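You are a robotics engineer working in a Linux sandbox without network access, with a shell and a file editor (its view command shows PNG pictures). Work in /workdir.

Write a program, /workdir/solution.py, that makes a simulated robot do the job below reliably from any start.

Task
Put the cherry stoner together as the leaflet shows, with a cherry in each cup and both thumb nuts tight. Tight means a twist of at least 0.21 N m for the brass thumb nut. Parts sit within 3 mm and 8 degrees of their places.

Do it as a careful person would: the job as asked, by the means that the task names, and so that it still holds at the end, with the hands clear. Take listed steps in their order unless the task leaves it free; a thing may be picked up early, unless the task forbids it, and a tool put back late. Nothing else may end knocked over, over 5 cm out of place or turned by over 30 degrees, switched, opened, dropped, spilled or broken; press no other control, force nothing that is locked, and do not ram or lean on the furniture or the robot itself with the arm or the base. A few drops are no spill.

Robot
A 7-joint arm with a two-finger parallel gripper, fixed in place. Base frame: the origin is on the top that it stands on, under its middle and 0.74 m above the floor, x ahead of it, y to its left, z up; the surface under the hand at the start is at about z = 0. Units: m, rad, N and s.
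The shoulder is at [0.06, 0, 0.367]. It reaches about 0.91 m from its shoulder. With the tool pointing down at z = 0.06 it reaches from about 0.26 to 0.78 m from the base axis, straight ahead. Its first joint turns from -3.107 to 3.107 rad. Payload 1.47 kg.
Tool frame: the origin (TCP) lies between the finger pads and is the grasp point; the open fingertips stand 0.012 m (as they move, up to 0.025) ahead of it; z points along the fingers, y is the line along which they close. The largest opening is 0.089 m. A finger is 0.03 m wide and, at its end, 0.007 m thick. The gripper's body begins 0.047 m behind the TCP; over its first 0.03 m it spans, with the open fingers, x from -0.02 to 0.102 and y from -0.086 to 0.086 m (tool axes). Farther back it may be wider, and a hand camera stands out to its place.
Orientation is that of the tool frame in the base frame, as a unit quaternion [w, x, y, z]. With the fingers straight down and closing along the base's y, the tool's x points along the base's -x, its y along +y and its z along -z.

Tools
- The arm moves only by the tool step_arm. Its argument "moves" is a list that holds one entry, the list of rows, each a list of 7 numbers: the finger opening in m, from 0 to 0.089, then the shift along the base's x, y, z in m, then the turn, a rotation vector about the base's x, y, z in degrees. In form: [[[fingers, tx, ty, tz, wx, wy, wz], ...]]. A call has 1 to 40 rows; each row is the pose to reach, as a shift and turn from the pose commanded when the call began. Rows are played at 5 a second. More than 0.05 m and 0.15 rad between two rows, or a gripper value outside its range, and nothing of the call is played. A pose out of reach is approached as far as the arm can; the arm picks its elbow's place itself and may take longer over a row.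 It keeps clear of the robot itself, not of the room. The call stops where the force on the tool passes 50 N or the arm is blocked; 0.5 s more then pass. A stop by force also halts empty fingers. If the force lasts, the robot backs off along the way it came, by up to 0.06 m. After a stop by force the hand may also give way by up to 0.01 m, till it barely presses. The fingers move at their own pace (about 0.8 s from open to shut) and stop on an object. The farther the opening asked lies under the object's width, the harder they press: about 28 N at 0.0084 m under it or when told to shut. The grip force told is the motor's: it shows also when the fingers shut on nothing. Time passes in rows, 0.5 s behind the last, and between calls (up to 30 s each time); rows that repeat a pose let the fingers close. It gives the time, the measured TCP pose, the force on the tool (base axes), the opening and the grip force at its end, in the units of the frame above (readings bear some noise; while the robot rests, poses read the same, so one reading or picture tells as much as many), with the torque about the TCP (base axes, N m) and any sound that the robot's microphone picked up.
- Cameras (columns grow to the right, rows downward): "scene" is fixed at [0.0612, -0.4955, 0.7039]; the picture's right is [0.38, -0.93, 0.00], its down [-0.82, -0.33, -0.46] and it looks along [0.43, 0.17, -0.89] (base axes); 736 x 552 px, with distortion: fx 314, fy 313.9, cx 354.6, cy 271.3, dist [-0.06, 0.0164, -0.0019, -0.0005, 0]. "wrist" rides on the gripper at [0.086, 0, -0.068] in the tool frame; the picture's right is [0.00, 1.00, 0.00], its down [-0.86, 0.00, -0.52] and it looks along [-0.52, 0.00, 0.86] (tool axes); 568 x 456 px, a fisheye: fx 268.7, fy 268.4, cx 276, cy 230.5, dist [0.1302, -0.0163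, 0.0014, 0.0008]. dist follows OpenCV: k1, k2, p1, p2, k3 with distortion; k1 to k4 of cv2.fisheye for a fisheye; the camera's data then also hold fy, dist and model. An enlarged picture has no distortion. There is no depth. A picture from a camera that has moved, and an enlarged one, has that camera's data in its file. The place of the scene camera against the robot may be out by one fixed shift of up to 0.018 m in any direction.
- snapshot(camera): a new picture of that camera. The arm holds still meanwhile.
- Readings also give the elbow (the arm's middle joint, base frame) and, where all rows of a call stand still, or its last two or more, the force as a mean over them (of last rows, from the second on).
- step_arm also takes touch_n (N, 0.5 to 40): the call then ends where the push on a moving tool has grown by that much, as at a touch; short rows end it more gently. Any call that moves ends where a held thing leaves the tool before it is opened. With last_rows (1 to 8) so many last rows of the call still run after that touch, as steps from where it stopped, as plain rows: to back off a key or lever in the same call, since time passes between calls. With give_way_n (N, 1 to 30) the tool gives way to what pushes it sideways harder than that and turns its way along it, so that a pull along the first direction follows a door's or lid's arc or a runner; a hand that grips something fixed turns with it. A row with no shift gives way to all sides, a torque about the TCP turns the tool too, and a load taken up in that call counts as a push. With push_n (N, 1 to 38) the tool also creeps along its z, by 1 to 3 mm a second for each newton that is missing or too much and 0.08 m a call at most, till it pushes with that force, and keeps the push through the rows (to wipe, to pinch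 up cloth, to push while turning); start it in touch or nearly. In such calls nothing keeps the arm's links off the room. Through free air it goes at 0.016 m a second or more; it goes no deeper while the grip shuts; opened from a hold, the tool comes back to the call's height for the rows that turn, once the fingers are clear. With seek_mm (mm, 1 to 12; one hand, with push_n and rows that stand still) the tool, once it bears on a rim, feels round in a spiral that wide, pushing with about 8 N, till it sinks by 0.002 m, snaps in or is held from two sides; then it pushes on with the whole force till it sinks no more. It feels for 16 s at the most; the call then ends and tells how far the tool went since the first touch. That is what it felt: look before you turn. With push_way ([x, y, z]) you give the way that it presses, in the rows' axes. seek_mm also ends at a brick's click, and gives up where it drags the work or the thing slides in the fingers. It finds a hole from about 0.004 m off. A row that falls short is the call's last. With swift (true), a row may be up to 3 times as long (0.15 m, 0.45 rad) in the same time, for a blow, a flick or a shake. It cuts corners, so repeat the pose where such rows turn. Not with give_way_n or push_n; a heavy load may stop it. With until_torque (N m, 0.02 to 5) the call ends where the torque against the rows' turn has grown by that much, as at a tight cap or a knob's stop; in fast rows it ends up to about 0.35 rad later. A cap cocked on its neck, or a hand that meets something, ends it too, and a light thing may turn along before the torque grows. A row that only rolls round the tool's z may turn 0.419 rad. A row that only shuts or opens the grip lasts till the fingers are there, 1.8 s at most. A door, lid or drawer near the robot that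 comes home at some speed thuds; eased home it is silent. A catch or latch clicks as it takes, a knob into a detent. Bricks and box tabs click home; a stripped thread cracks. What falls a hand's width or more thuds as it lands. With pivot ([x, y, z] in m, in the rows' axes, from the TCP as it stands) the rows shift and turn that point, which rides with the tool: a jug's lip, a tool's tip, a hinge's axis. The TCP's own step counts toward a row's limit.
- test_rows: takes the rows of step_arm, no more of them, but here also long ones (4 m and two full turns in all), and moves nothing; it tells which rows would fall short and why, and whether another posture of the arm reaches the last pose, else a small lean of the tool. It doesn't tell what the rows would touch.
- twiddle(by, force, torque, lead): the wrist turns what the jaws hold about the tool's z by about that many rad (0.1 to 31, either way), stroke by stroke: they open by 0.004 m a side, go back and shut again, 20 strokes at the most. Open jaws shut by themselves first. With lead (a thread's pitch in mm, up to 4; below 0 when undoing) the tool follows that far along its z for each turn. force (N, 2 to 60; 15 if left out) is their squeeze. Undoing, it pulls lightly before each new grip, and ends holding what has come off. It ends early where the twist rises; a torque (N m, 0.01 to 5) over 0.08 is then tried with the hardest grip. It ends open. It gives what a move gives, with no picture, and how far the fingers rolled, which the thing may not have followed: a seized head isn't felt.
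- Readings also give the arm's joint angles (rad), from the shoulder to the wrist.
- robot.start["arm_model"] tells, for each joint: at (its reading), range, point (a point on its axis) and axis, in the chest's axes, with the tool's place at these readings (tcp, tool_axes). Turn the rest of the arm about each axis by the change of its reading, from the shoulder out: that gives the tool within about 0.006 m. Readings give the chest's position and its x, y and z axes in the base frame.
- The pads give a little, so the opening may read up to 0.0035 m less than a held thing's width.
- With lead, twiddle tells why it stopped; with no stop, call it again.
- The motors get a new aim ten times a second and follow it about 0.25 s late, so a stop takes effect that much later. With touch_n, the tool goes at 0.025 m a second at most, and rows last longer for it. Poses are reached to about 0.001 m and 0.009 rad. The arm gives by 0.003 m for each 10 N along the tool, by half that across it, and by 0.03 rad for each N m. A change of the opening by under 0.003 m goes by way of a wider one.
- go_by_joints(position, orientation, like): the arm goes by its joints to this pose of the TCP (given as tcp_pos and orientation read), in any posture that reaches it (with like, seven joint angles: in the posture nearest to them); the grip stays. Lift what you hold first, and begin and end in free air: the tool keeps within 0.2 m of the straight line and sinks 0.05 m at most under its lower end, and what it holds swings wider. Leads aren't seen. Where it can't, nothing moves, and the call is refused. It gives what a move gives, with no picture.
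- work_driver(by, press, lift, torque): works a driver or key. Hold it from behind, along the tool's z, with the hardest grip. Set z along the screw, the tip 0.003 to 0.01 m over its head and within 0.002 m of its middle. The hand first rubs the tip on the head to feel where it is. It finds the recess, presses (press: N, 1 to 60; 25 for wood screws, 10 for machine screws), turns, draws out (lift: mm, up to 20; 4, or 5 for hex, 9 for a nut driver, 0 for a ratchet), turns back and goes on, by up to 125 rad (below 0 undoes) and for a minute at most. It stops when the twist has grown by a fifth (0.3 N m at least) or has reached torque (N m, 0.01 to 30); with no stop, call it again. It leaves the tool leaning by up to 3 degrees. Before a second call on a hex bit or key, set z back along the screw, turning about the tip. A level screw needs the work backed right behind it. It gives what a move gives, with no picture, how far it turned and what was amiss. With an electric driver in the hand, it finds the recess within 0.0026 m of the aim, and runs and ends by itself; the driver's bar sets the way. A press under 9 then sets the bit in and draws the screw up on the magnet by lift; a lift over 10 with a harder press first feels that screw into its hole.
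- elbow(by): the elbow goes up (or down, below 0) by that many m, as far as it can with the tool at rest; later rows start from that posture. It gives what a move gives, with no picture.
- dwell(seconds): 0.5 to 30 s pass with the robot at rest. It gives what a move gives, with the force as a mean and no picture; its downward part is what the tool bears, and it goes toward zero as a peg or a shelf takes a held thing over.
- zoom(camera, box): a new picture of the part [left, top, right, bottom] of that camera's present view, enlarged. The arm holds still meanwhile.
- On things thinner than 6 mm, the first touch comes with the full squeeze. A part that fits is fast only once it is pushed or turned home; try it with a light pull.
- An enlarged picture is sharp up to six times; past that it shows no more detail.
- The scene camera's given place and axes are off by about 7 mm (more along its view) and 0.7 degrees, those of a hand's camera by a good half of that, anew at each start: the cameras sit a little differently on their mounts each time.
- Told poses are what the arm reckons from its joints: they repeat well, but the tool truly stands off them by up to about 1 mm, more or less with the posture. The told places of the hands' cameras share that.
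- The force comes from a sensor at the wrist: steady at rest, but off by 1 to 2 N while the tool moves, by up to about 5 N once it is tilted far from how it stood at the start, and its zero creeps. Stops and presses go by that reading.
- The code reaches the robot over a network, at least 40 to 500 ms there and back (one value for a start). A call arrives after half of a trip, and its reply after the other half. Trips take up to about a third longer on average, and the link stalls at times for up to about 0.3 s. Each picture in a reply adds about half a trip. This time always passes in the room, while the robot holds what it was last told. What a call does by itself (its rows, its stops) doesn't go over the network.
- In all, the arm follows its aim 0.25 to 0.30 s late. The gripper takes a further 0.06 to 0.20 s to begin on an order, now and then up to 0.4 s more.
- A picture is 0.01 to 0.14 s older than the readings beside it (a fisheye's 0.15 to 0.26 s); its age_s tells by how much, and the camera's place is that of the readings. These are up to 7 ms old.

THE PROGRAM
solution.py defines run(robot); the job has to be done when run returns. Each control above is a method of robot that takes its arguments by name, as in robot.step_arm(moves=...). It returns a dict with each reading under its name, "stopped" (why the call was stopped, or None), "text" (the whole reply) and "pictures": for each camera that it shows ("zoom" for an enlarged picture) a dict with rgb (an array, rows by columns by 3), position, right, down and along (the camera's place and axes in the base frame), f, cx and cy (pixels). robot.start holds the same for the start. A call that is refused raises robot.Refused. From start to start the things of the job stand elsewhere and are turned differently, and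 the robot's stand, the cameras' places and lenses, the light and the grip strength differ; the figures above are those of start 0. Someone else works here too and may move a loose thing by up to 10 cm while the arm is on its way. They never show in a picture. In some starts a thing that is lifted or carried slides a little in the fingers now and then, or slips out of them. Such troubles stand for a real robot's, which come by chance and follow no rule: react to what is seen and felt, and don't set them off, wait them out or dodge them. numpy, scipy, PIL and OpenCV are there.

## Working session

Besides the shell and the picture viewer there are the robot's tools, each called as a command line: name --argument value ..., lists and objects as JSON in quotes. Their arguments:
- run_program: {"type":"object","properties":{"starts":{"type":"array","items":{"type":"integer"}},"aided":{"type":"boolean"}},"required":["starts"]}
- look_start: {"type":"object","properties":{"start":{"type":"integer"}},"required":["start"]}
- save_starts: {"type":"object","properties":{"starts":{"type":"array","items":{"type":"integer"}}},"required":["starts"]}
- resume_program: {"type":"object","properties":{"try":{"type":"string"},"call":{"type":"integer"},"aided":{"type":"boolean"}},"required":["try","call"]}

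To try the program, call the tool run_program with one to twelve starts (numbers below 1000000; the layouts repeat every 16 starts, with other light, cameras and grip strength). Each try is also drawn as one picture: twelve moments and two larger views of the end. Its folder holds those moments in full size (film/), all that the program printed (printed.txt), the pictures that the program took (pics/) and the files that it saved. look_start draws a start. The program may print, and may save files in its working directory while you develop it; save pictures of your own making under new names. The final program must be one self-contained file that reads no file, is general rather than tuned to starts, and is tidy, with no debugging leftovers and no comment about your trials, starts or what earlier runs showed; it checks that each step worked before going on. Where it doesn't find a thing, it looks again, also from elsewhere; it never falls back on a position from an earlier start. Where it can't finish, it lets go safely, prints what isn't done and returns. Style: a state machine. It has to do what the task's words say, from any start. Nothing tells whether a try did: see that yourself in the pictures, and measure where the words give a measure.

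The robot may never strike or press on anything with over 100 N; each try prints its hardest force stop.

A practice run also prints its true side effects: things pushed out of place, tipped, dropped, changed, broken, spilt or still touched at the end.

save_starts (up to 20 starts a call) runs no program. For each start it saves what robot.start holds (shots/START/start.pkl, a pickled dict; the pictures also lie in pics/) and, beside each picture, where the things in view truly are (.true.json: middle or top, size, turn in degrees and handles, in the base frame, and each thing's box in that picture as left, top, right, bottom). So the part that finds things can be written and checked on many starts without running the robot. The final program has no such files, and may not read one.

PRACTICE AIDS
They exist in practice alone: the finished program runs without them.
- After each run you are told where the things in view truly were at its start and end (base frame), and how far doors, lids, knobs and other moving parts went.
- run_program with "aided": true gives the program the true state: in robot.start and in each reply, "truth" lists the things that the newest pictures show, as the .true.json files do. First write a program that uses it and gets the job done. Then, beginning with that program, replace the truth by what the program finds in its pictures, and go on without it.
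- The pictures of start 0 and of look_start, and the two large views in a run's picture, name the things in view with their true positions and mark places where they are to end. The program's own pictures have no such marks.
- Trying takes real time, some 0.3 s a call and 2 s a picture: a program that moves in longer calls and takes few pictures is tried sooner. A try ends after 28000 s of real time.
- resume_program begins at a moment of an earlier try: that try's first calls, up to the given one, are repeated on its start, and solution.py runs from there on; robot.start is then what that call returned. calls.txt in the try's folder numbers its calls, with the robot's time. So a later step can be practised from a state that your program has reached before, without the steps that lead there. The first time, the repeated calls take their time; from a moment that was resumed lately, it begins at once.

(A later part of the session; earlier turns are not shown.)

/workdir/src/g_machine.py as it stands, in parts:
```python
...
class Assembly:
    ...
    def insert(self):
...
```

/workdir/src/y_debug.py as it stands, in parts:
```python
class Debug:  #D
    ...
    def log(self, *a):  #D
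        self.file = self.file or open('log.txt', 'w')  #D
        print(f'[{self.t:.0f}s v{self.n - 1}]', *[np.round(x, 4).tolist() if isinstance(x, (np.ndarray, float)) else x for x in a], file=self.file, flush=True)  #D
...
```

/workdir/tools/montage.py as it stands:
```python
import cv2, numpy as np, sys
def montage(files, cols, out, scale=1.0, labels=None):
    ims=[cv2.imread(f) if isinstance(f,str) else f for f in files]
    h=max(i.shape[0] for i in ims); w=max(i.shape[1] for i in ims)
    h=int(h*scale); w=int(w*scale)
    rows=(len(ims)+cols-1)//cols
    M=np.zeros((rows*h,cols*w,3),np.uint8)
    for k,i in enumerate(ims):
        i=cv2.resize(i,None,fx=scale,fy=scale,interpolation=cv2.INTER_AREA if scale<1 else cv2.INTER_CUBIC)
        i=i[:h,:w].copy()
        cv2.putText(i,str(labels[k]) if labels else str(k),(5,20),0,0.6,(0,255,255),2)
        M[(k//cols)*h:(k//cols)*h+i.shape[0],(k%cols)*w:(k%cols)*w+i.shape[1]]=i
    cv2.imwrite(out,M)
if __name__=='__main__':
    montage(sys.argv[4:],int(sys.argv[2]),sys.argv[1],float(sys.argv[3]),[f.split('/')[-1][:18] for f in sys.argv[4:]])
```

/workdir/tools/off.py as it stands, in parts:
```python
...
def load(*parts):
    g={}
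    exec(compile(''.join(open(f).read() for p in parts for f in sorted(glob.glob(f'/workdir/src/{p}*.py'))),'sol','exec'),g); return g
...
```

run_program --starts '[5,0,2,12]' --aided true

```text
start 5: the program ran to its end; ended at 1628 s after 1030 calls; force stops 0; side effects: none; picture: runs/020_start5/film.png
truly, at the start (base frame, m): white stone tub middle [0.72, -0.179, 0.018], turned 52.0 degrees; white cup plate middle [0.549, -0.381, 0.012], turned 180.0 degrees; ripe cherry middle [0.209, -0.274, 0.014], turned 150.0 degrees; ripe cherry middle [0.165, -0.249, 0.014], turned -143.0 degrees; ripe cherry middle [0.122, -0.224, 0.014], turned -76.0 degrees; ripe cherry middle [0.238, -0.231, 0.014], turned -9.0 degrees; ripe cherry middle [0.194, -0.203, 0.014], turned 58.0 degrees; ripe cherry middle [0.148, -0.177, 0.014], turned 125.0 degrees; clear splash guard middle [0.752, -0.394, 0.014], turned -170.0 degrees; red punch head middle [0.31, -0.375, 0.038], turned 180.0 degrees; coil spring middle [0.315, -0.457, 0.025], turned 160.0 degrees; coil spring middle [0.082, -0.497, 0.037], turned 4.0 degrees; brass thumb nut middle [0.373, -0.445, 0.008], turned -29.0 degrees; brass thumb nut middle [0.009, -0.437, 0.008], turned -81.0 degrees; shallow cherry dish middle [0.179, -0.227, 0.006], turned 149.0 degrees; stoner leaflet middle [0.44, -0.579, 0.133], turned 180.0 degrees
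truly, at the end (base frame, m): white stone tub middle [0.441, -0.225, 0.029], turned 0.0 degrees; white cup plate middle [0.44, -0.225, 0.059], turned 180.0 degrees; ripe cherry middle [0.402, -0.205, 0.063], turned -40.0 degrees; ripe cherry middle [0.439, -0.205, 0.063], turned 26.0 degrees; ripe cherry middle [0.478, -0.245, 0.064], turned -48.0 degrees; ripe cherry middle [0.401, -0.246, 0.063], turned 95.0 degrees; ripe cherry middle [0.44, -0.245, 0.064], turned 141.0 degrees; ripe cherry middle [0.479, -0.205, 0.064], turned 159.0 degrees; clear splash guard middle [0.439, -0.224, 0.067], turned 180.0 degrees; red punch head middle [0.439, -0.226, 0.122], turned 180.0 degrees; brass thumb nut middle [0.352, -0.225, 0.135], turned 15.0 degrees; brass thumb nut middle [0.528, -0.225, 0.138], turned -45.0 degrees; shallow cherry dish middle [0.179, -0.227, 0.006], turned 149.0 degrees
Not sure of: nut

start 0: the program ran to its end; ended at 995 s after 854 calls; force stops 0; side effects: none; picture: runs/020_start0/film.png
truly, at the start (base frame, m): white stone tub middle [0.625, -0.074, 0.018], turned 167.0 degrees; white cup plate middle [0.584, -0.38, 0.012], turned 176.0 degrees; ripe cherry middle [0.23, -0.217, 0.014], turned -148.0 degrees; ripe cherry middle [0.187, -0.244, 0.014], turned -81.0 degrees; ripe cherry middle [0.145, -0.27, 0.014], turned -14.0 degrees; ripe cherry middle [0.206, -0.171, 0.014], turned 53.0 degrees; ripe cherry middle [0.16, -0.197, 0.014], turned 120.0 degrees; ripe cherry middle [0.115, -0.225, 0.014], turned -173.0 degrees; clear splash guard middle [0.772, -0.411, 0.014], turned -175.0 degrees; red punch head middle [0.316, -0.387, 0.038], turned 175.0 degrees; coil spring middle [0.103, -0.468, 0.007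], turned 9.0 degrees; coil spring middle [0.151, -0.491, 0.025], turned 150.0 degrees; brass thumb nut middle [0.481, -0.222, 0.018], turned 123.0 degrees; brass thumb nut middle [0.13, -0.161, 0.008], turned 20.0 degrees; shallow cherry dish middle [0.174, -0.221, 0.006], turned -149.0 degrees; stoner leaflet middle [0.475, -0.565, 0.133], turned 178.0 degrees
truly, at the end (base frame, m): white stone tub middle [0.44, -0.226, 0.028], turned 180.0 degrees; white cup plate middle [0.441, -0.225, 0.058], turned 180.0 degrees; ripe cherry middle [0.403, -0.246, 0.062], turned 160.0 degrees; ripe cherry middle [0.441, -0.246, 0.062], turned -31.0 degrees; ripe cherry middle [0.48, -0.245, 0.063], turned 137.0 degrees; ripe cherry middle [0.403, -0.205, 0.062], turned 174.0 degrees; ripe cherry middle [0.441, -0.205, 0.062], turned -150.0 degrees; ripe cherry middle [0.479, -0.205, 0.062], turned -157.0 degrees; clear splash guard middle [0.448, -0.228, 0.07], turned 176.0 degrees; red punch head middle [0.316, -0.387, 0.038], turned 175.0 degrees; coil spring middle [0.103, -0.468, 0.007], turned 9.0 degrees; coil spring middle [0.151, -0.491, 0.025], turned 150.0 degrees; brass thumb nut middle [0.416, -0.048, 0.008], turned 138.0 degrees; brass thumb nut middle [0.13, -0.161, 0.008], turned 20.0 degrees
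Stopped, since no guard was found. Not done: guard, spring, spring, head, nut, nut

start 2: the program ran to its end; ended at 1829 s after 1215 calls; force stops 20, the hardest at 70 N; side effects: none; picture: runs/020_start2/film.png
truly, at the start (base frame, m): white stone tub middle [0.667, -0.172, 0.018], turned -23.0 degrees; white cup plate middle [0.563, -0.315, 0.012], turned 174.0 degrees; ripe cherry middle [0.229, -0.239, 0.014], turned 169.0 degrees; ripe cherry middle [0.179, -0.23, 0.014], turned -124.0 degrees; ripe cherry middle [0.13, -0.22, 0.014], turned -57.0 degrees; ripe cherry middle [0.242, -0.189, 0.014], turned 10.0 degrees; ripe cherry middle [0.191, -0.177, 0.014], turned 77.0 degrees; ripe cherry middle [0.139, -0.167, 0.014], turned 144.0 degrees; clear splash guard middle [0.756, -0.373, 0.014], turned -179.0 degrees; red punch head middle [0.348, -0.299, 0.038], turned 97.0 degrees; coil spring middle [0.056, -0.409, 0.025], turned 166.0 degrees; coil spring middle [0.122, -0.374, 0.037], turned -75.0 degrees; brass thumb nut middle [0.004, -0.385, 0.008], turned 91.0 degrees; brass thumb nut middle [0.256, -0.377, 0.008], turned 63.0 degrees; peg board middle [0.163, -0.39, 0.013], turned 176.0 degrees; stoner leaflet middle [0.444, -0.52, 0.133], turned -179.0 degrees
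truly, at the end (base frame, m): white stone tub middle [0.441, -0.175, 0.028], turned 0.0 degrees; white cup plate middle [0.44, -0.175, 0.059], turned 180.0 degrees; ripe cherry middle [0.402, -0.154, 0.063], turned -68.0 degrees; ripe cherry middle [0.44, -0.155, 0.063], turned -64.0 degrees; ripe cherry middle [0.478, -0.156, 0.064], turned -66.0 degrees; ripe cherry middle [0.402, -0.196, 0.063], turned 90.0 degrees; ripe cherry middle [0.441, -0.195, 0.064], turned 153.0 degrees; ripe cherry middle [0.479, -0.195, 0.064], turned -130.0 degrees; clear splash guard middle [0.441, -0.176, 0.067], turned 180.0 degrees; red punch head middle [0.439, -0.175, 0.122], turned 180.0 degrees; coil spring middle [0.528, -0.175, 0.097], turned -130.0 degrees; coil spring middle [0.352, -0.175, 0.094], turned 4.0 degrees; brass thumb nut middle [0.528, -0.175, 0.138], turned 86.0 degrees; brass thumb nut middle [0.352, -0.175, 0.135], turned -38.0 degrees; stoner leaflet middle [0.444, -0.52, 0.133], turned -179.0 degrees; shallow cherry dish middle [0.185, -0.204, 0.006], turned 168.0 degrees
Stopped, since a move was stopped: stopped in row 2: the force on the tool passed its limit at 50 N (the readings are from after the stop); the commanded pose is now the measured one. Not done: nut

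start 12: the program ran to its end; ended at 1892 s after 1194 calls; force stops 0; side effects: none; picture: runs/020_start12/film.png
truly, at the start (base frame, m): white stone tub middle [0.622, -0.007, 0.018], turned 84.0 degrees; white cup plate middle [0.539, -0.319, 0.012], turned 179.0 degrees; ripe cherry middle [0.245, -0.245, 0.014], turned 174.0 degrees; ripe cherry middle [0.195, -0.241, 0.014], turned -119.0 degrees; ripe cherry middle [0.145, -0.235, 0.014], turned -52.0 degrees; ripe cherry middle [0.254, -0.194, 0.014], turned 15.0 degrees; ripe cherry middle [0.202, -0.187, 0.014], turned 82.0 degrees; ripe cherry middle [0.15, -0.181, 0.014], turned 149.0 degrees; clear splash guard middle [0.741, -0.375, 0.014], turned 139.0 degrees; red punch head middle [0.316, -0.334, 0.038], turned 180.0 degrees; coil spring middle [0.277, -0.405, 0.025], turned 144.0 degrees; coil spring middle [0.034, -0.39, 0.025], turned 89.0 degrees; brass thumb nut middle [0.213, -0.1, 0.008], turned -11.0 degrees; brass thumb nut middle [0.152, -0.096, 0.008], turned 93.0 degrees; stoner leaflet middle [0.44, -0.529, 0.133], turned 180.0 degrees; peg board middle [0.128, -0.35, 0.013], turned -180.0 degrees
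truly, at the end (base frame, m): white stone tub middle [0.44, -0.175, 0.032], turned 1.0 degrees; white cup plate middle [0.44, -0.175, 0.062], turned 180.0 degrees; ripe cherry middle [0.402, -0.153, 0.064], turned -74.0 degrees; ripe cherry middle [0.44, -0.155, 0.064], turned 166.0 degrees; ripe cherry middle [0.478, -0.155, 0.064], turned -88.0 degrees; ripe cherry middle [0.402, -0.195, 0.068], turned 74.0 degrees; ripe cherry middle [0.44, -0.195, 0.068], turned 154.0 degrees; ripe cherry middle [0.479, -0.195, 0.068], turned -167.0 degrees; clear splash guard middle [0.441, -0.174, 0.07], turned -180.0 degrees; red punch head middle [0.439, -0.175, 0.125], turned -180.0 degrees; coil spring middle [0.528, -0.175, 0.099], turned -177.0 degrees; coil spring middle [0.352, -0.175, 0.099], turned 162.0 degrees; brass thumb nut middle [0.528, -0.175, 0.139], turned 90.0 degrees; brass thumb nut middle [0.352, -0.175, 0.14], turned -7.0 degrees; shallow cherry dish middle [0.199, -0.214, 0.006], turned 173.0 degrees
The stoner is put together and both nuts are tight.
```

```bash
cd /workdir; grep -v "cand\|> \|found" runs/020_start5/log.txt | cut -c1-190 | sed 's/\([0-9]\.[0-9][0-9]\)[0-9]*/\1/g' | awk '/cherry|ch_skip/{c++} {print}' | (head -42; echo ...; tail -62)
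```

```text
[41s v8] base 0.80 [0.43, -0.22, 0.0] -0.12 [-0.85, 1.69, 0.25, -1.69, -0.91, -0.16]
[128s v28]   fit tub 0.79 [0.71, -0.17, -0.00] ERR[-0.6, -0.1, -0.8] lean 0.6/0 yaw 0.3
[128s v28]   grip [0.64, -0.23, 0.03, 1.15, -0.01, 0.00] gap 0.00 slot True
[133s v29]   confirm 0.87 [0.25, -0.12, 0.00] ERR[-0.4, -0.2, -0.8] lean 0.6/0 yaw -0.0
[142s v30]   confirm 0.97 [-0.14, 0.35, 0.01] ERR[-0.5, 0.1, -0.8] lean 0.6/0 yaw 0.2
[142s v30]   shut 2.7 21.4
[152s v31]   hold 0.95 [0.02, -1.02, -1.50] [0.4, 0.7, 0.3] ERR[-0.6, 0.4, -0.2] lean 0.4/0 yaw -0.2 2.7 20.9
[152s v31]   seat [0.42, -0.44, 0.04, 0.44, -0.01, 0.00] slot True top 0.19
[160s v32]   hold 0.83 [-0.02, -0.08, -0.24] [0.7, -2.4, 0.1] ERR[0.4, 1.0, 0.0] lean 2.8/1 yaw -0.4 2.7 21.1
[160s v32]   seat [0.42, -0.44, 0.04, 0.44, -0.01, -0.04] slot True top 0.07
[165s v33]   hold 0.85 [-0.05, -0.13, -0.26] [0.0, -0.1, 0.1] ERR[0.4, 0.9, 0.7] lean 0.1/3 yaw 0.1 2.7 20.7
[165s v33]   lowered [-0.46, -1.03, 8.36] [-0.4, -0.9, 1.0] [-0.07, 0.05, 0.03] stopped in row 5: the force on the tool changed by as much a 3.2
[173s v34]   hold 0.86 [-0.04, 0.01, 0.07] [-0.1, -0.1, -0.0] ERR[0.3, 1.1, 0.6] lean 0.3/3 yaw -0.1 2.7 21.4
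[173s v34]   lowered [0.54, -0.77, 7.69] [-0.6, -0.5, 1.5] [-0.11, 0.08, -0.01] stopped in row 5: the force on the tool changed by as much a 2.7
[173s v34]   seek [2.34, 2.82, 1.29] stopped in row 3: it sank and bears again, or is held from two sides; the commanded pose i
[173s v34]   lowered [2.34, 2.82, 1.39] [-0.3, -0.4, 0.6] [0.12, 0.05, -0.02] stopped in row 1: the force on the tool changed by as much a 2.7
[201s v36]   fit tub 0.72 [0.44, -0.22, 0.00] ERR[-1.0, -0.3, -0.1] lean 0.3/0 yaw -0.1
[201s v36]   sits tub [0.25, 0.69, -0.13] 0.33 0.06
[209s v38]   fit plate 0.82 [0.54, -0.38, 0.00] ERR[-0.4, -0.5, 1.0] lean 0.2/0 yaw -0.2
[209s v38]   grip [0.61, -0.66, 0.03, -0.91, -0.00, 0.00] gap 0.00 slot True
[214s v39]   confirm 0.89 [0.49, -0.37, 0.00] ERR[0.1, -0.9, 1.0] lean 0.2/0 yaw -0.2
[223s v40]   confirm 0.88 [0.08, -0.44, -0.08] ERR[0.2, -1.4, 0.9] lean 0.2/0 yaw -0.2
[223s v40]   shut 22.8 24.0
[230s v41]   hold 0.90 [0.49, -0.19, 0.24] [-0.2, -0.2, 0.0] ERR[0.9, -0.7, 1.2] lean 0.5/0 yaw -0.3 22.8 24.0
[230s v41]   seat [0.44, -0.53, 0.07, -1.03, 0.00, -0.00] slot True top 0.18
[237s v42]   hold 0.90 [-0.11, 0.07, 0.09] [0.1, 0.1, 0.1] ERR[0.4, -0.7, 0.6] lean 0.2/0 yaw -0.4 22.8 24.0
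[237s v42]   lowered [-0.34, -0.46, 82.53] [-0.1, -0.6, -1.5] [0.08, -0.08, 0.0] stopped in row 8: the force on the tool changed by as much a 22.8
[246s v43]   hold 0.90 [0.00, 0.17, -0.01] [-0.0, 0.0, 0.1] ERR[-0.0, -0.1, 0.8] lean 0.2/0 yaw 0.0 22.8 24.2
[246s v43]   lowered [0.39, 0.34, 0.75] [-0.4, -0.8, -0.2] [0.15, -0.03, -0.02] stopped in row 27: the force on the tool changed by as much  22.8
[267s v45]   fit plate 0.81 [0.43, -0.22, 0.04] ERR[-0.5, -0.5, 1.0] lean 0.2/0 yaw -0.1
[267s v45]   sits plate [-0.43, 0.44, 0.96] 0.17 0.04
[273s v47]   fit cherry 0.62 [0.23, -0.23, 0.01] ERR[-0.2, 0.2, 1.7] lean 0.0/8
[273s v47]   grip [0.29, -0.91, 0.03, -1.30, 0.0, -0.0] gap 0.00 slot True
[279s v48]   confirm 0.77 [-0.01, -1.02, -0.00] ERR[-0.2, -0.8, 1.7] lean 0.0/8
[288s v49]   confirm 0.93 [-0.13, -0.54, -0.00] ERR[-0.4, -1.3, 1.7] lean 0.0/8
[288s v49]   shut 22.4 3.8
[298s v50]   hold 0.86 [-2.67, -0.15, 2.52] [0.0, -0.0, 0.0] ERR[1.3, 0.7, -0.2] lean 0.1/8 22.4 3.9
[298s v50]   seat [0.42, -0.62, 0.08, 0.09, 0.0, -0.0] slot True top 0.18
[306s v51]   hold 1.0 [-0.14, -0.01, -0.04] [0.0, -0.0, 0.0] ERR[-1.6, 0.9, -0.8] lean 0.4/8 22.4 3.7
[306s v51]   lowered [-0.43, -0.36, 0.08] [-0.2, -0.8, -0.6] [0.13, -0.04, 0.0]  22.4
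[319s v53]   fit cherry 0.68 [0.40, -0.24, 0.06] ERR[-0.7, 0.4, -0.8] lean 0.0/30
[319s v53]   sits cherry [-0.54, -0.75, -0.36] 0.0 0.0
...
[1075s v172]   confirm 0.83 [0.12, 0.63, 0.00] ERR[0.6, 1.4, -2.4] lean 1.2/0
[1075s v172]   shut 15.6 16.9
[1085s v173]   hold 0.96 [0.02, -0.45, -0.36] [0.2, -1.9, -0.0] ERR[0.7, 0.6, -2.3] lean 2.5/1 15.6 16.4
[1085s v173]   seat [0.51, -0.44, 0.12, -0.03, -0.00, -0.03] slot True top 0.21
[1095s v174]   hold 0.92 [-0.89, 0.13, 0.74] [-0.4, 3.0, -0.0] ERR[-1.9, 0.4, -3.1] lean 2.9/2 15.6 15.6
[1095s v174]   lowered [-0.83, 0.45, 30.36] [-1.1, -0.3, -0.3] [0.16, -0.03, -0.01] stopped in row 15: the force on the tool changed by as much  15.6
[1106s v175]   hold 0.92 [-1.43, -0.01, 0.92] [-0.5, -1.9, 0.0] ERR[-2.4, 1.7, -3.7] lean 1.9/2 15.6 16.6
[1106s v175]   lowered [0.18, 0.31, 69.19] [-0.5, -0.8, -0.4] [0.13, -0.07, -0.01] stopped in row 5: the force on the tool changed by as much a 15.6
[1106s v175]   seek [-2.41, 1.71, -3.70] stopped in row 3: it sank and bears again, or is held from two sides; the commanded pose i
[1106s v175]   lowered [-2.31, 1.61, -3.10] [-0.2, -0.7, -0.4] [0.12, -0.03, 0.0]  15.6
[1131s v177]   fit spring 0.87 [0.52, -0.22, 0.09] ERR[-0.2, 0.4, -1.4] lean 0.8/0
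[1131s v177]   sits spring [-0.10, 0.53, -1.11] 0.77 0.0
[1138s v179]   fit head 0.88 [0.30, -0.37, -0.00] ERR[-0.5, -0.2, -0.7] lean 0.2/0 yaw -0.2
[1138s v179]   grip [0.45, -0.98, 0.04, 0.98, -0.00, 0.00] gap 0.00 slot True
[1142s v180]   confirm 0.90 [0.82, 0.45, 0.00] ERR[0.3, 0.3, -0.7] lean 0.2/0 yaw -0.1
[1150s v181]   confirm 0.96 [0.52, 0.32, 0.00] ERR[0.8, 0.6, -0.7] lean 0.2/0 yaw -0.1
[1150s v181]   shut 58.0 23.4
[1157s v182]   hold 0.92 [-0.03, -0.44, 0.06] [-0.2, 0.3, 0.2] ERR[0.2, 0.9, -0.8] lean 0.3/0 yaw -0.3 58.0 23.8
[1157s v182]   seat [0.44, -0.53, 0.13, 0.53, 0.00, 0.00] slot True top 0.17
[1164s v183]   hold 0.94 [0.05, -0.01, 0.01] [0.1, 0.0, -0.1] ERR[0.5, 0.4, -0.2] lean 0.2/0 yaw -0.3 58.0 23.4
[1164s v183]   lowered [0.05, 0.19, 1.17] [0.7, -0.4, -3.3] [0.1, -0.06, -0.02] stopped in row 9: the force on the tool changed by as much a 58.0
[1182s v185]   fit head 0.78 [0.43, -0.22, 0.08] ERR[-0.3, -0.4, 0.3] lean 0.3/0 yaw -0.1
[1182s v185]   sits head [-1.02, -0.27, 0.28] 0.31 0.00
[1190s v187]   fit nut 0.75 [0.37, -0.44, 0.00] ERR[-0.6, 0.4, 0.1] lean 4.5/0
[1190s v187]   grip [0.54, -0.96, 0.02, 2.35, 0.05, 0.05] gap 0.00 slot True
[1197s v188]   confirm 0.88 [0.68, 0.45, -0.00] ERR[0.1, 0.9, 0.1] lean 4.5/0
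[1205s v189]   confirm 0.80 [-0.19, 0.42, 0.00] ERR[-0.1, 1.3, 0.1] lean 4.5/0
[1205s v189]   shut 29.1 24.0
[1215s v190]   hold 0.86 [-1.28, 0.50, -0.41] [-0.1, -2.9, -0.0] ERR[-0.5, 1.4, 0.5] lean 1.5/1 29.1 23.9
[1215s v190]   seat [0.36, -0.65, 0.16, -0.03, -0.00, -0.04] slot True top 0.18
[1224s v191]   hold 0.88 [-0.11, 0.08, -0.07] [-0.0, -1.4, 0.0] ERR[0.4, 0.0, 1.1] lean 1.5/1 29.1 23.7
[1224s v191]   lowered [0.76, -0.56, 0.36] [-0.2, -0.8, -0.5] [0.12, -0.1, 0.0] stopped in row 4: the force on the tool changed by as much a 29.1
[1224s v191]   twiddle 18.32 None [0.06, 0.33, -5.23] [-0.52, -0.02, -0.13, 2.66, -0.03, 0.44, 2.68]
[1224s v191]   twiddle 15.70 None [-0.63, 0.73, -8.63] [-0.41, -0.01, -0.23, 2.66, -0.04, 0.44, 2.70]
[1224s v191]   twiddle 6.75 the twist at the wrist rose to the torque asked for [0.06, 0.53, -9.03] [-0.35, -0.01, -0.30, 2.66, -0.02, 0.43, -0.54]
[1224s v191]   twiddle 0.17 the twist at the wrist rose to the torque asked for [-0.23, 0.53, -9.03] [-0.35, -0.01, -0.3, 2.67, -0.01, 0.42, -0.06]
[1419s v193]   fit nut 0.74 [0.35, -0.22, 0.13] ERR[-0.5, 0.1, -0.2] lean 2.5/0
[1419s v193]   sits nut [-0.30, -0.19, -0.26] 2.46 0.0
[1427s v195]   fit nut 0.75 [0.00, -0.43, 0.00] ERR[-0.4, 0.0, 1.4] lean 5.1/0
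[1427s v195]   grip [0.44, -1.69, 0.02, 0.00, 0.06, 0.05] gap 0.00 slot True
[1431s v196]   confirm 0.80 [0.67, -1.22, -0.00] ERR[0.3, -1.2, 1.4] lean 5.1/0
[1438s v197]   confirm 0.57 [0.40, -0.05, 0.00] ERR[0.7, -1.3, 1.4] lean 5.1/0
[1438s v197]   shut 29.1 23.6
[1447s v198]   hold 0.88 [-1.18, -1.41, 2.26] [0.0, 2.9, -0.0] ERR[1.3, 0.5, -0.5] lean 3.8/0 29.1 24.0
[1447s v198]   seat [0.52, -0.44, 0.16, 0.05, -0.00, 0.05] slot True top 0.18
[1458s v199]   hold 0.77 [-0.26, 0.24, 0.15] [-0.8, -1.0, 0.0] ERR[-0.2, 1.2, -0.6] lean 1.5/4 29.1 23.9
[1458s v199]   lowered [0.70, 0.11, 4.97] [-0.3, -0.9, -1.2] [0.15, -0.04, -0.01] stopped in row 4: the force on the tool changed by as much a 28.8
[1465s v200]   hold 0.84 [0.67, 0.11, -1.40] [0.4, -2.5, -0.0] ERR[0.3, 0.4, -0.1] lean 2.7/2 28.8 23.8
[1465s v200]   lowered [0.66, -0.43, 5.81] [-0.5, -0.9, -1.2] [0.14, -0.08, 0.0] stopped in row 4: the force on the tool changed by as much a 28.8
[1465s v200]   seek [0.36, 0.46, 0.31] stopped in row 3: it sank and bears again, or is held from two sides; the commanded pose i
[1465s v200]   lowered [0.36, 0.46, 0.31] [0.2, -0.8, -0.3] [0.12, -0.01, 0.0] stopped in row 1: the force on the tool changed by as much a 28.8
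[1465s v200]   twiddle 17.97 None [-0.83, 0.76, -4.68] [0.11, 0.46, -0.59, 2.05, 0.40, 0.71, 1.93]
[1465s v200]   twiddle 7.55 the twist at the wrist rose to the torque asked for [-0.43, 0.66, -6.68] [-0.18, 0.41, -0.27, 2.05, 0.18, 0.68, 0.36]
[1465s v200]   twiddle 0.01 the twist at the wrist rose to the torque asked for [-0.13, 0.26, -6.78] [-0.16, 0.41, -0.29, 2.05, 0.18, 0.68, 0.45]
[1621s v202]   fit nut 0.79 [0.52, -0.22, 0.13] ERR[-0.5, 0.1, -0.6] lean 2.3/0
[1621s v202]   sits nut [-0.39, 0.15, 2.37] 2.28 0.0
[1627s v204]   fit head 0.64 [0.43, -0.22, 0.08] ERR[0.5, 0.5, 0.2] lean 0.3/1 yaw -0.2
[1627s v204]   sits head [-0.10, -0.62, 1.20] 0.33 0.08
[1627s v204]   fit nut 0.84 [0.35, -0.22, 0.13] ERR[0.0, -0.1, 1.0] lean 2.3/1
[1627s v204]   sits nut [0.16, -0.40, 0.92] 2.30 0.0
[1627s v204]   fit nut 0.71 [0.52, -0.22, 0.13] ERR[0.0, -0.5, -0.1] lean 3.0/0
[1627s v204]   sits nut [0.15, -0.42, 2.91] 2.97 0.0
```

View /workdir/runs/020_start5/film.png

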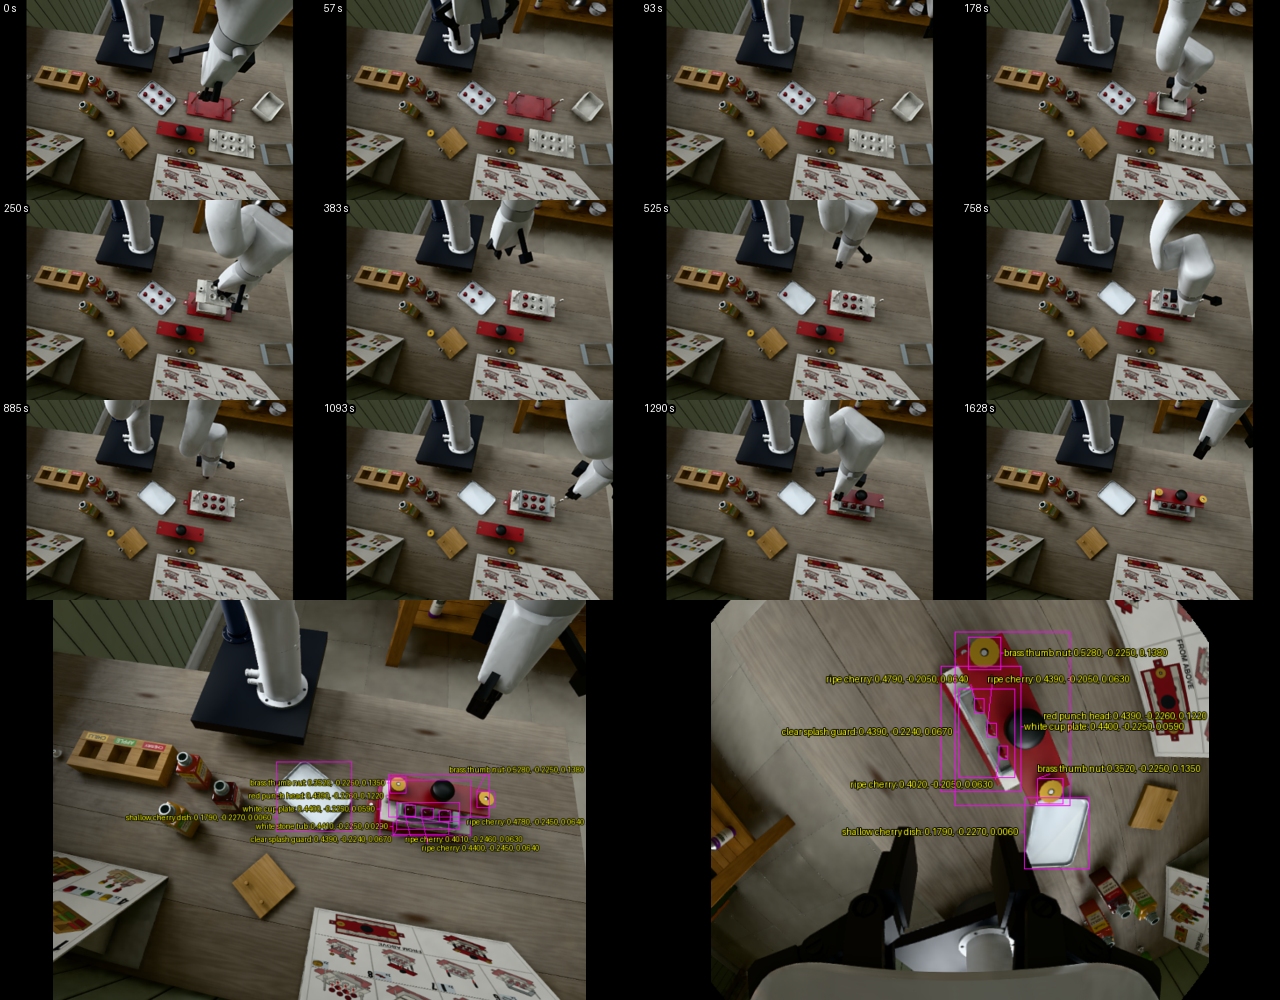

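```bash
cd /workdir; cat > tools/lg.sh <<'E'
#!/bin/bash
# lg.sh dir regex : compact log lines
grep -E "$2" runs/$1/log.txt | sed -E 's/([0-9]\.[0-9]{3})[0-9]+/\1/g; s/stopped in row [0-9]+: //; s/the force on the tool changed by as much.{0,6}/TOUCH/; s/the twist at the wrist rose to the torque asked for/TIGHT/; s/; the commanded.*//; s/, /,/g; s/  +/ /g' | cut -c1-${3:-170}
E
chmod +x tools/lg.sh; echo 12; tools/lg.sh 020_start12 "lowered|seek|sits|SETBACK|twiddle|unreach" | grep -v "sits cherry" | grep -v "0.0\] +[12]" | head -50; echo 0;  tools/lg.sh 020_start0 "guard|SETBACK|lowered|seek|hold|grip|seat" | tail -22; echo 2; tools/lg.sh 020_start2 "SETBACK|twiddle|sits nut" | head -12
```

```text
12
[163s v32] lowered [0.858,-0.689,4.853] [0.1,-0.4,1.1] [-0.18,-0.1,0.02] TOUCH
[172s v33] lowered [0.515,-0.605,5.879] [0.2,-0.1,0.9] [-0.14,-0.03,-0.02] TOUCH
[172s v33] seek [-1.484,2.694,-2.920] it sank and bears again,or is held from two sides
[172s v33] lowered [-1.284,2.594,-1.920] [0.1,0.0,-0.2] [0.01,0.04,-0.02] 2.9
[196s v35] sits tub [-0.350,-1.036,-0.416] 0.453 0.073
[233s v41] lowered [0.153,-0.807,92.927] [0.6,0.2,-1.4] [-0.02,0.06,-0.01] TOUCH3
[242s v42] lowered [0.552,0.510,5.729] [0.4,0.3,-1.1] [0.0,0.03,0.0] TOUCH
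[242s v42] seek [1.652,2.210,2.429] it sank and bears again,or is held from two sides
[242s v42] lowered [1.652,2.210,2.529] [-0.3,0.9,1.2] [0.0,0.12,-0.2] TOUCH8
[271s v43] lowered [0.649,0.281,55.001] [1.3,0.5,-1.2] [-0.01,0.03,0.02] TOUCH
[271s v43] seek [1.149,2.281,2.201] it sank and bears again,or is held from two sides
[271s v43] lowered [1.249,2.281,2.301] [0.7,0.5,0.3] [0.02,-0.15,-0.04] TOUCH8
[307s v45] sits plate [-0.005,-0.093,2.414] 0.478 0.435
[347s v51] lowered [-0.197,0.158,1.074] [0.0,0.6,0.7] [0.01,-0.01,0.0] TOUCH3
[410s v60] lowered [-0.476,-0.355,-0.017] [0.3,0.1,0.1] [-0.01,0.04,0.0] 20.9
[466s v68] lowered [-0.763,0.566,0.676] [-0.3,0.4,0.9] [0.0,0.03,0.0] TOUCH6
[521s v76] lowered [0.341,-0.384,1.598] [0.0,0.4,0.7] [-0.04,0.01,0.0] TOUCH3
[580s v85] lowered [-0.317,-0.198,0.528] [0.4,0.0,0.4] [0.02,0.04,-0.01] 21.6
[640s v93] lowered [0.406,0.605,0.424] [0.1,0.1,1.0] [0.0,0.04,-0.01] TOUCH3
[712s v105] lowered [0.253,-0.312,12.144] [0.1,0.3,0.1] [-0.04,0.05,-0.06] TOUCH
[721s v106] lowered [-0.242,0.037,10.193] [0.0,-0.1,0.5] [-0.05,0.09,-0.07] TOUCH
[721s v106] seek [2.457,2.137,6.393] 
[721s v106] lowered [2.457,2.037,6.493] [1.9,-1.4,1.5] [-0.1,0.01,-0.08] TOUCH
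[746s v107] lowered [0.512,-0.75,11.348] [0.2,0.1,1.5] [-0.07,0.03,-0.08] TOUCH
[746s v107] seek [5.312,2.85,6.748] it sank and bears again,or is held from two sides
[746s v107] lowered [5.312,2.85,6.748] [-1.1,0.2,1.9] [-0.07,0.0,0.0] TOUCH
[768s v108] SETBACK insert guard the guard does not go in [0.460,-0.215,0.120]
[779s v110] lowered [0.454,0.462,-2.109] [-0.2,0.2,0.5] [-0.08,0.07,-0.11] 2.9
[851s v124] lowered [0.443,0.088,6.530] [0.4,-0.2,0.1] [0.0,0.08,-0.03] TOUCH
[859s v125] lowered [0.588,-0.119,6.849] [-0.1,-0.2,0.0] [-0.01,0.01,-0.03] TOUCH
[859s v125] seek [-2.711,1.480,-4.350] it sank and bears again,or is held from two sides
[859s v125] lowered [-2.911,1.580,-2.450] [0.3,-0.2,0.4] [0.0,0.08,-0.05] 2.9
[889s v127] sits guard [0.712,0.907,-0.086] 0.415 0.368
[938s v135] lowered [0.406,0.287,-1.976] [0.2,-0.5,-1.8] [0.09,0.02,-0.01] 57.6
[958s v137] SETBACK plan spring there is no way to grip the spring [0.189,-0.397,0.292]
[1002s v143] lowered [-0.412,0.043,68.406] [0.7,-0.2,0.3] [0.04,0.1,-0.01] TOUCH6
[1008s v144] lowered [1.244,-0.405,69.333] [0.4,-0.5,0.4] [0.09,0.07,-0.01] TOUCH6
[1008s v144] seek [0.144,1.095,-0.466] 
[1008s v144] lowered [0.244,0.995,-0.566] [-5.9,1.2,11.9] [0.06,0.15,-0.03] 15.6
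[1051s v146] sits spring [0.547,0.478,-1.181] 1.245 0.0
[1058s v148] SETBACK locate spring the spring is not where it was seen [0.189,-0.398,0.292]
[1084s v154] SETBACK plan spring there is no way to grip the spring [0.321,-0.327,0.294]
[1091s v156] SETBACK plan spring there is no way to grip the spring [0.189,-0.398,0.291]
[1099s v158] SETBACK locate spring the spring is not where it was seen [0.321,-0.326,0.293]
[1123s v164] SETBACK locate spring the spring is not where it was seen [0.321,-0.326,0.294]
[1149s v170] SETBACK plan spring there is no way to grip the spring [0.320,-0.327,0.294]
[1194s v177] lowered [0.488,-0.481,61.941] [0.7,-0.1,0.6] [0.03,0.14,-0.07] TOUCH9
[1203s v178] lowered [-0.288,-0.108,61.175] [0.4,-0.3,0.2] [0.0,0.1,-0.07] TOUCH9
[1203s v178] seek [-0.288,1.592,-5.224] it sank and bears again,or is held from two sides
[1203s v178] lowered [-0.688,1.492,-2.224] [0.3,-0.2,0.3] [0.04,0.12,-0.05] 14.9
0
[662s v112] lowered [2.684,3.016,2.221] [-0.4,0.3,0.2] [-0.11,0.0,0.03] TOUCH
[662s v112] > release guard True
[662s v112] > check guard True
[688s v114] fit guard 0.508 [0.444,-0.224,0.049] ERR[-3.5,4.0,-6.2] lean 0.8/3 yaw 3.8
[688s v114] sits guard [3.651,1.663,-2.149] 0.760 0.031
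[688s v114] SETBACK check guard the guard does not sit right [0.361,-0.266,0.320]
[688s v114] > recover guard True
[688s v114] > choose guard True
[688s v114] > locate guard True
[696s v116] fit guard 0.527 [0.444,-0.223,0.049] ERR[-3.3,4.1,-6.5] lean 0.5/3 yaw 3.9
[696s v116] SETBACK locate guard the guard is not where it was seen [0.441,-0.135,0.319]
[696s v116] > recover guard True
[711s v120] > choose guard True
[711s v120] > survey guard True
[791s v148] > choose guard True
[791s v148] > survey guard True
[848s v166] > choose guard True
[848s v166] > survey guard True
[932s v194] > choose guard True
[932s v194] > survey guard True
[989s v212] > choose guard True
[989s v212] > give_up guard True
2
[238s v44] SETBACK grasp plate a move was stopped: the held thing left the tool
[697s v117] SETBACK check guard the guard does not sit right [0.366,-0.223,0.320]
[1016s v159] twiddle 18.326 None [-0.862,-0.465,-4.855] [-0.456,-0.059,-0.079,2.665,-0.038,0.583,2.684]
[1016s v159] twiddle 15.708 None [-0.262,-0.465,-8.655] [-0.38,-0.047,-0.154,2.667,-0.049,0.565,2.702]
[1016s v159] twiddle 5.585 it turns too hard,or the strokes slip,at about 0.23 N m [-1.162,-0.365,-8.455] [-0.372,-0.051,-0.166,2.669,-0.035,0.567,2.683]
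[1016s v159] twiddle 0.192 TIGHT [-1.062,-0.565,-8.955] [-0.281,-0.051,-0.258,2.669,-0.044,0.564,0.0]
[1016s v159] twiddle 0.384 TIGHT [-1.062,-0.465,-9.055] [-0.3,-0.054,-0.241,2.679,-0.042,0.552,0.475]
[1225s v161] sits nut [-0.681,-0.678,-0.658] 1.404 0.0
[1273s v168] twiddle 18.71 None [-0.131,-0.302,-6.156] [0.316,0.442,-0.693,2.126,0.445,0.693,2.738]
[1273s v168] twiddle 6.685 TIGHT [-0.931,0.298,-7.756] [-0.115,0.354,-0.25,2.14,0.152,0.644,0.429]
[1273s v168] twiddle 0.279 TIGHT [-0.531,-0.102,-7.856] [-0.054,0.367,-0.311,2.129,0.182,0.658,0.759]
[1425s v170] sits nut [-0.907,-0.297,2.637] 0.73 0.0
```

```bash
cd /workdir; cat > tools/vv.py <<'E'
"""vv.py dir cols scale n n n : montage of views"""
import sys; sys.path.insert(0,'/workdir/tools')
from off import *
d='runs/'+sys.argv[1]; F=sorted(glob.glob(d+'/pics/*zoom.png'),key=lambda f:int(f.split('/')[-1].split('_')[0])); M=len(glob.glob(d+'/views/*.pkl')); F=F[len(F)-M:] if len(F)>M else F
N=list(map(int,sys.argv[4:])); I=[cv2.imread(F[n]) for n in N]; I=[np.uint8(np.clip(i*(105/np.mean(i)),0,255)) for i in I]
montage(I,int(sys.argv[2]),'viz/a.png',float(sys.argv[3]),N)
E
ls runs/020_start12/pics | wc -l; ls runs/020_start12/views | wc -l; python tools/vv.py 020_start12 4 0.8 32 35 41 43 44 45 106 107; python - <<'E'
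import pickle
for n in (35,41,42,43,45,52,105,107,127):
    m=pickle.load(open(f'/workdir/runs/020_start12/views/{n:03d}.pkl','rb')); print(n,[(t['name'].split()[-1],t['centre'],t['yaw'],t['tilt']) for t in m['truth'] if t['name'].split()[-1] in('tub','plate','guard')])
E
```

```text
486
241
35 [('tub', [0.44, -0.176, 0.032], 0.0, 5), ('plate', [0.539, -0.319, 0.012], 179.0, 0), ('guard', [0.741, -0.375, 0.014], 139.0, 0)]
41 [('tub', [0.44, -0.176, 0.032], 0.0, 5), ('plate', [0.439, -0.176, 0.165], 180.0, 0), ('guard', [0.741, -0.375, 0.014], 139.0, 0)]
42 [('tub', [0.44, -0.176, 0.032], 0.0, 5), ('plate', [0.439, -0.176, 0.165], -180.0, 1), ('guard', [0.741, -0.375, 0.014], 139.0, 0)]
43 [('tub', [0.44, -0.176, 0.032], 0.0, 5), ('plate', [0.44, -0.175, 0.164], -180.0, 4), ('guard', [0.741, -0.375, 0.014], 139.0, 0)]
45 [('tub', [0.44, -0.176, 0.032], 1.0, 5), ('plate', [0.44, -0.175, 0.063], 180.0, 4), ('guard', [0.741, -0.375, 0.014], 139.0, 0)]
52 [('tub', [0.44, -0.176, 0.032], 1.0, 5), ('plate', [0.44, -0.175, 0.063], 180.0, 4), ('guard', [0.741, -0.375, 0.014], 139.0, 0)]
105 [('tub', [0.44, -0.176, 0.032], 1.0, 5), ('plate', [0.44, -0.175, 0.063], -180.0, 4), ('guard', [0.438, -0.177, 0.099], -179.0, 2)]
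107 [('tub', [0.439, -0.176, 0.032], 0.0, 5), ('plate', [0.44, -0.175, 0.063], -180.0, 4), ('guard', [0.437, -0.171, 0.097], 180.0, 3)]
127 [('tub', [0.439, -0.176, 0.032], 0.0, 5), ('plate', [0.44, -0.175, 0.063], -180.0, 4), ('guard', [0.441, -0.174, 0.071], -180.0, 4)]
```

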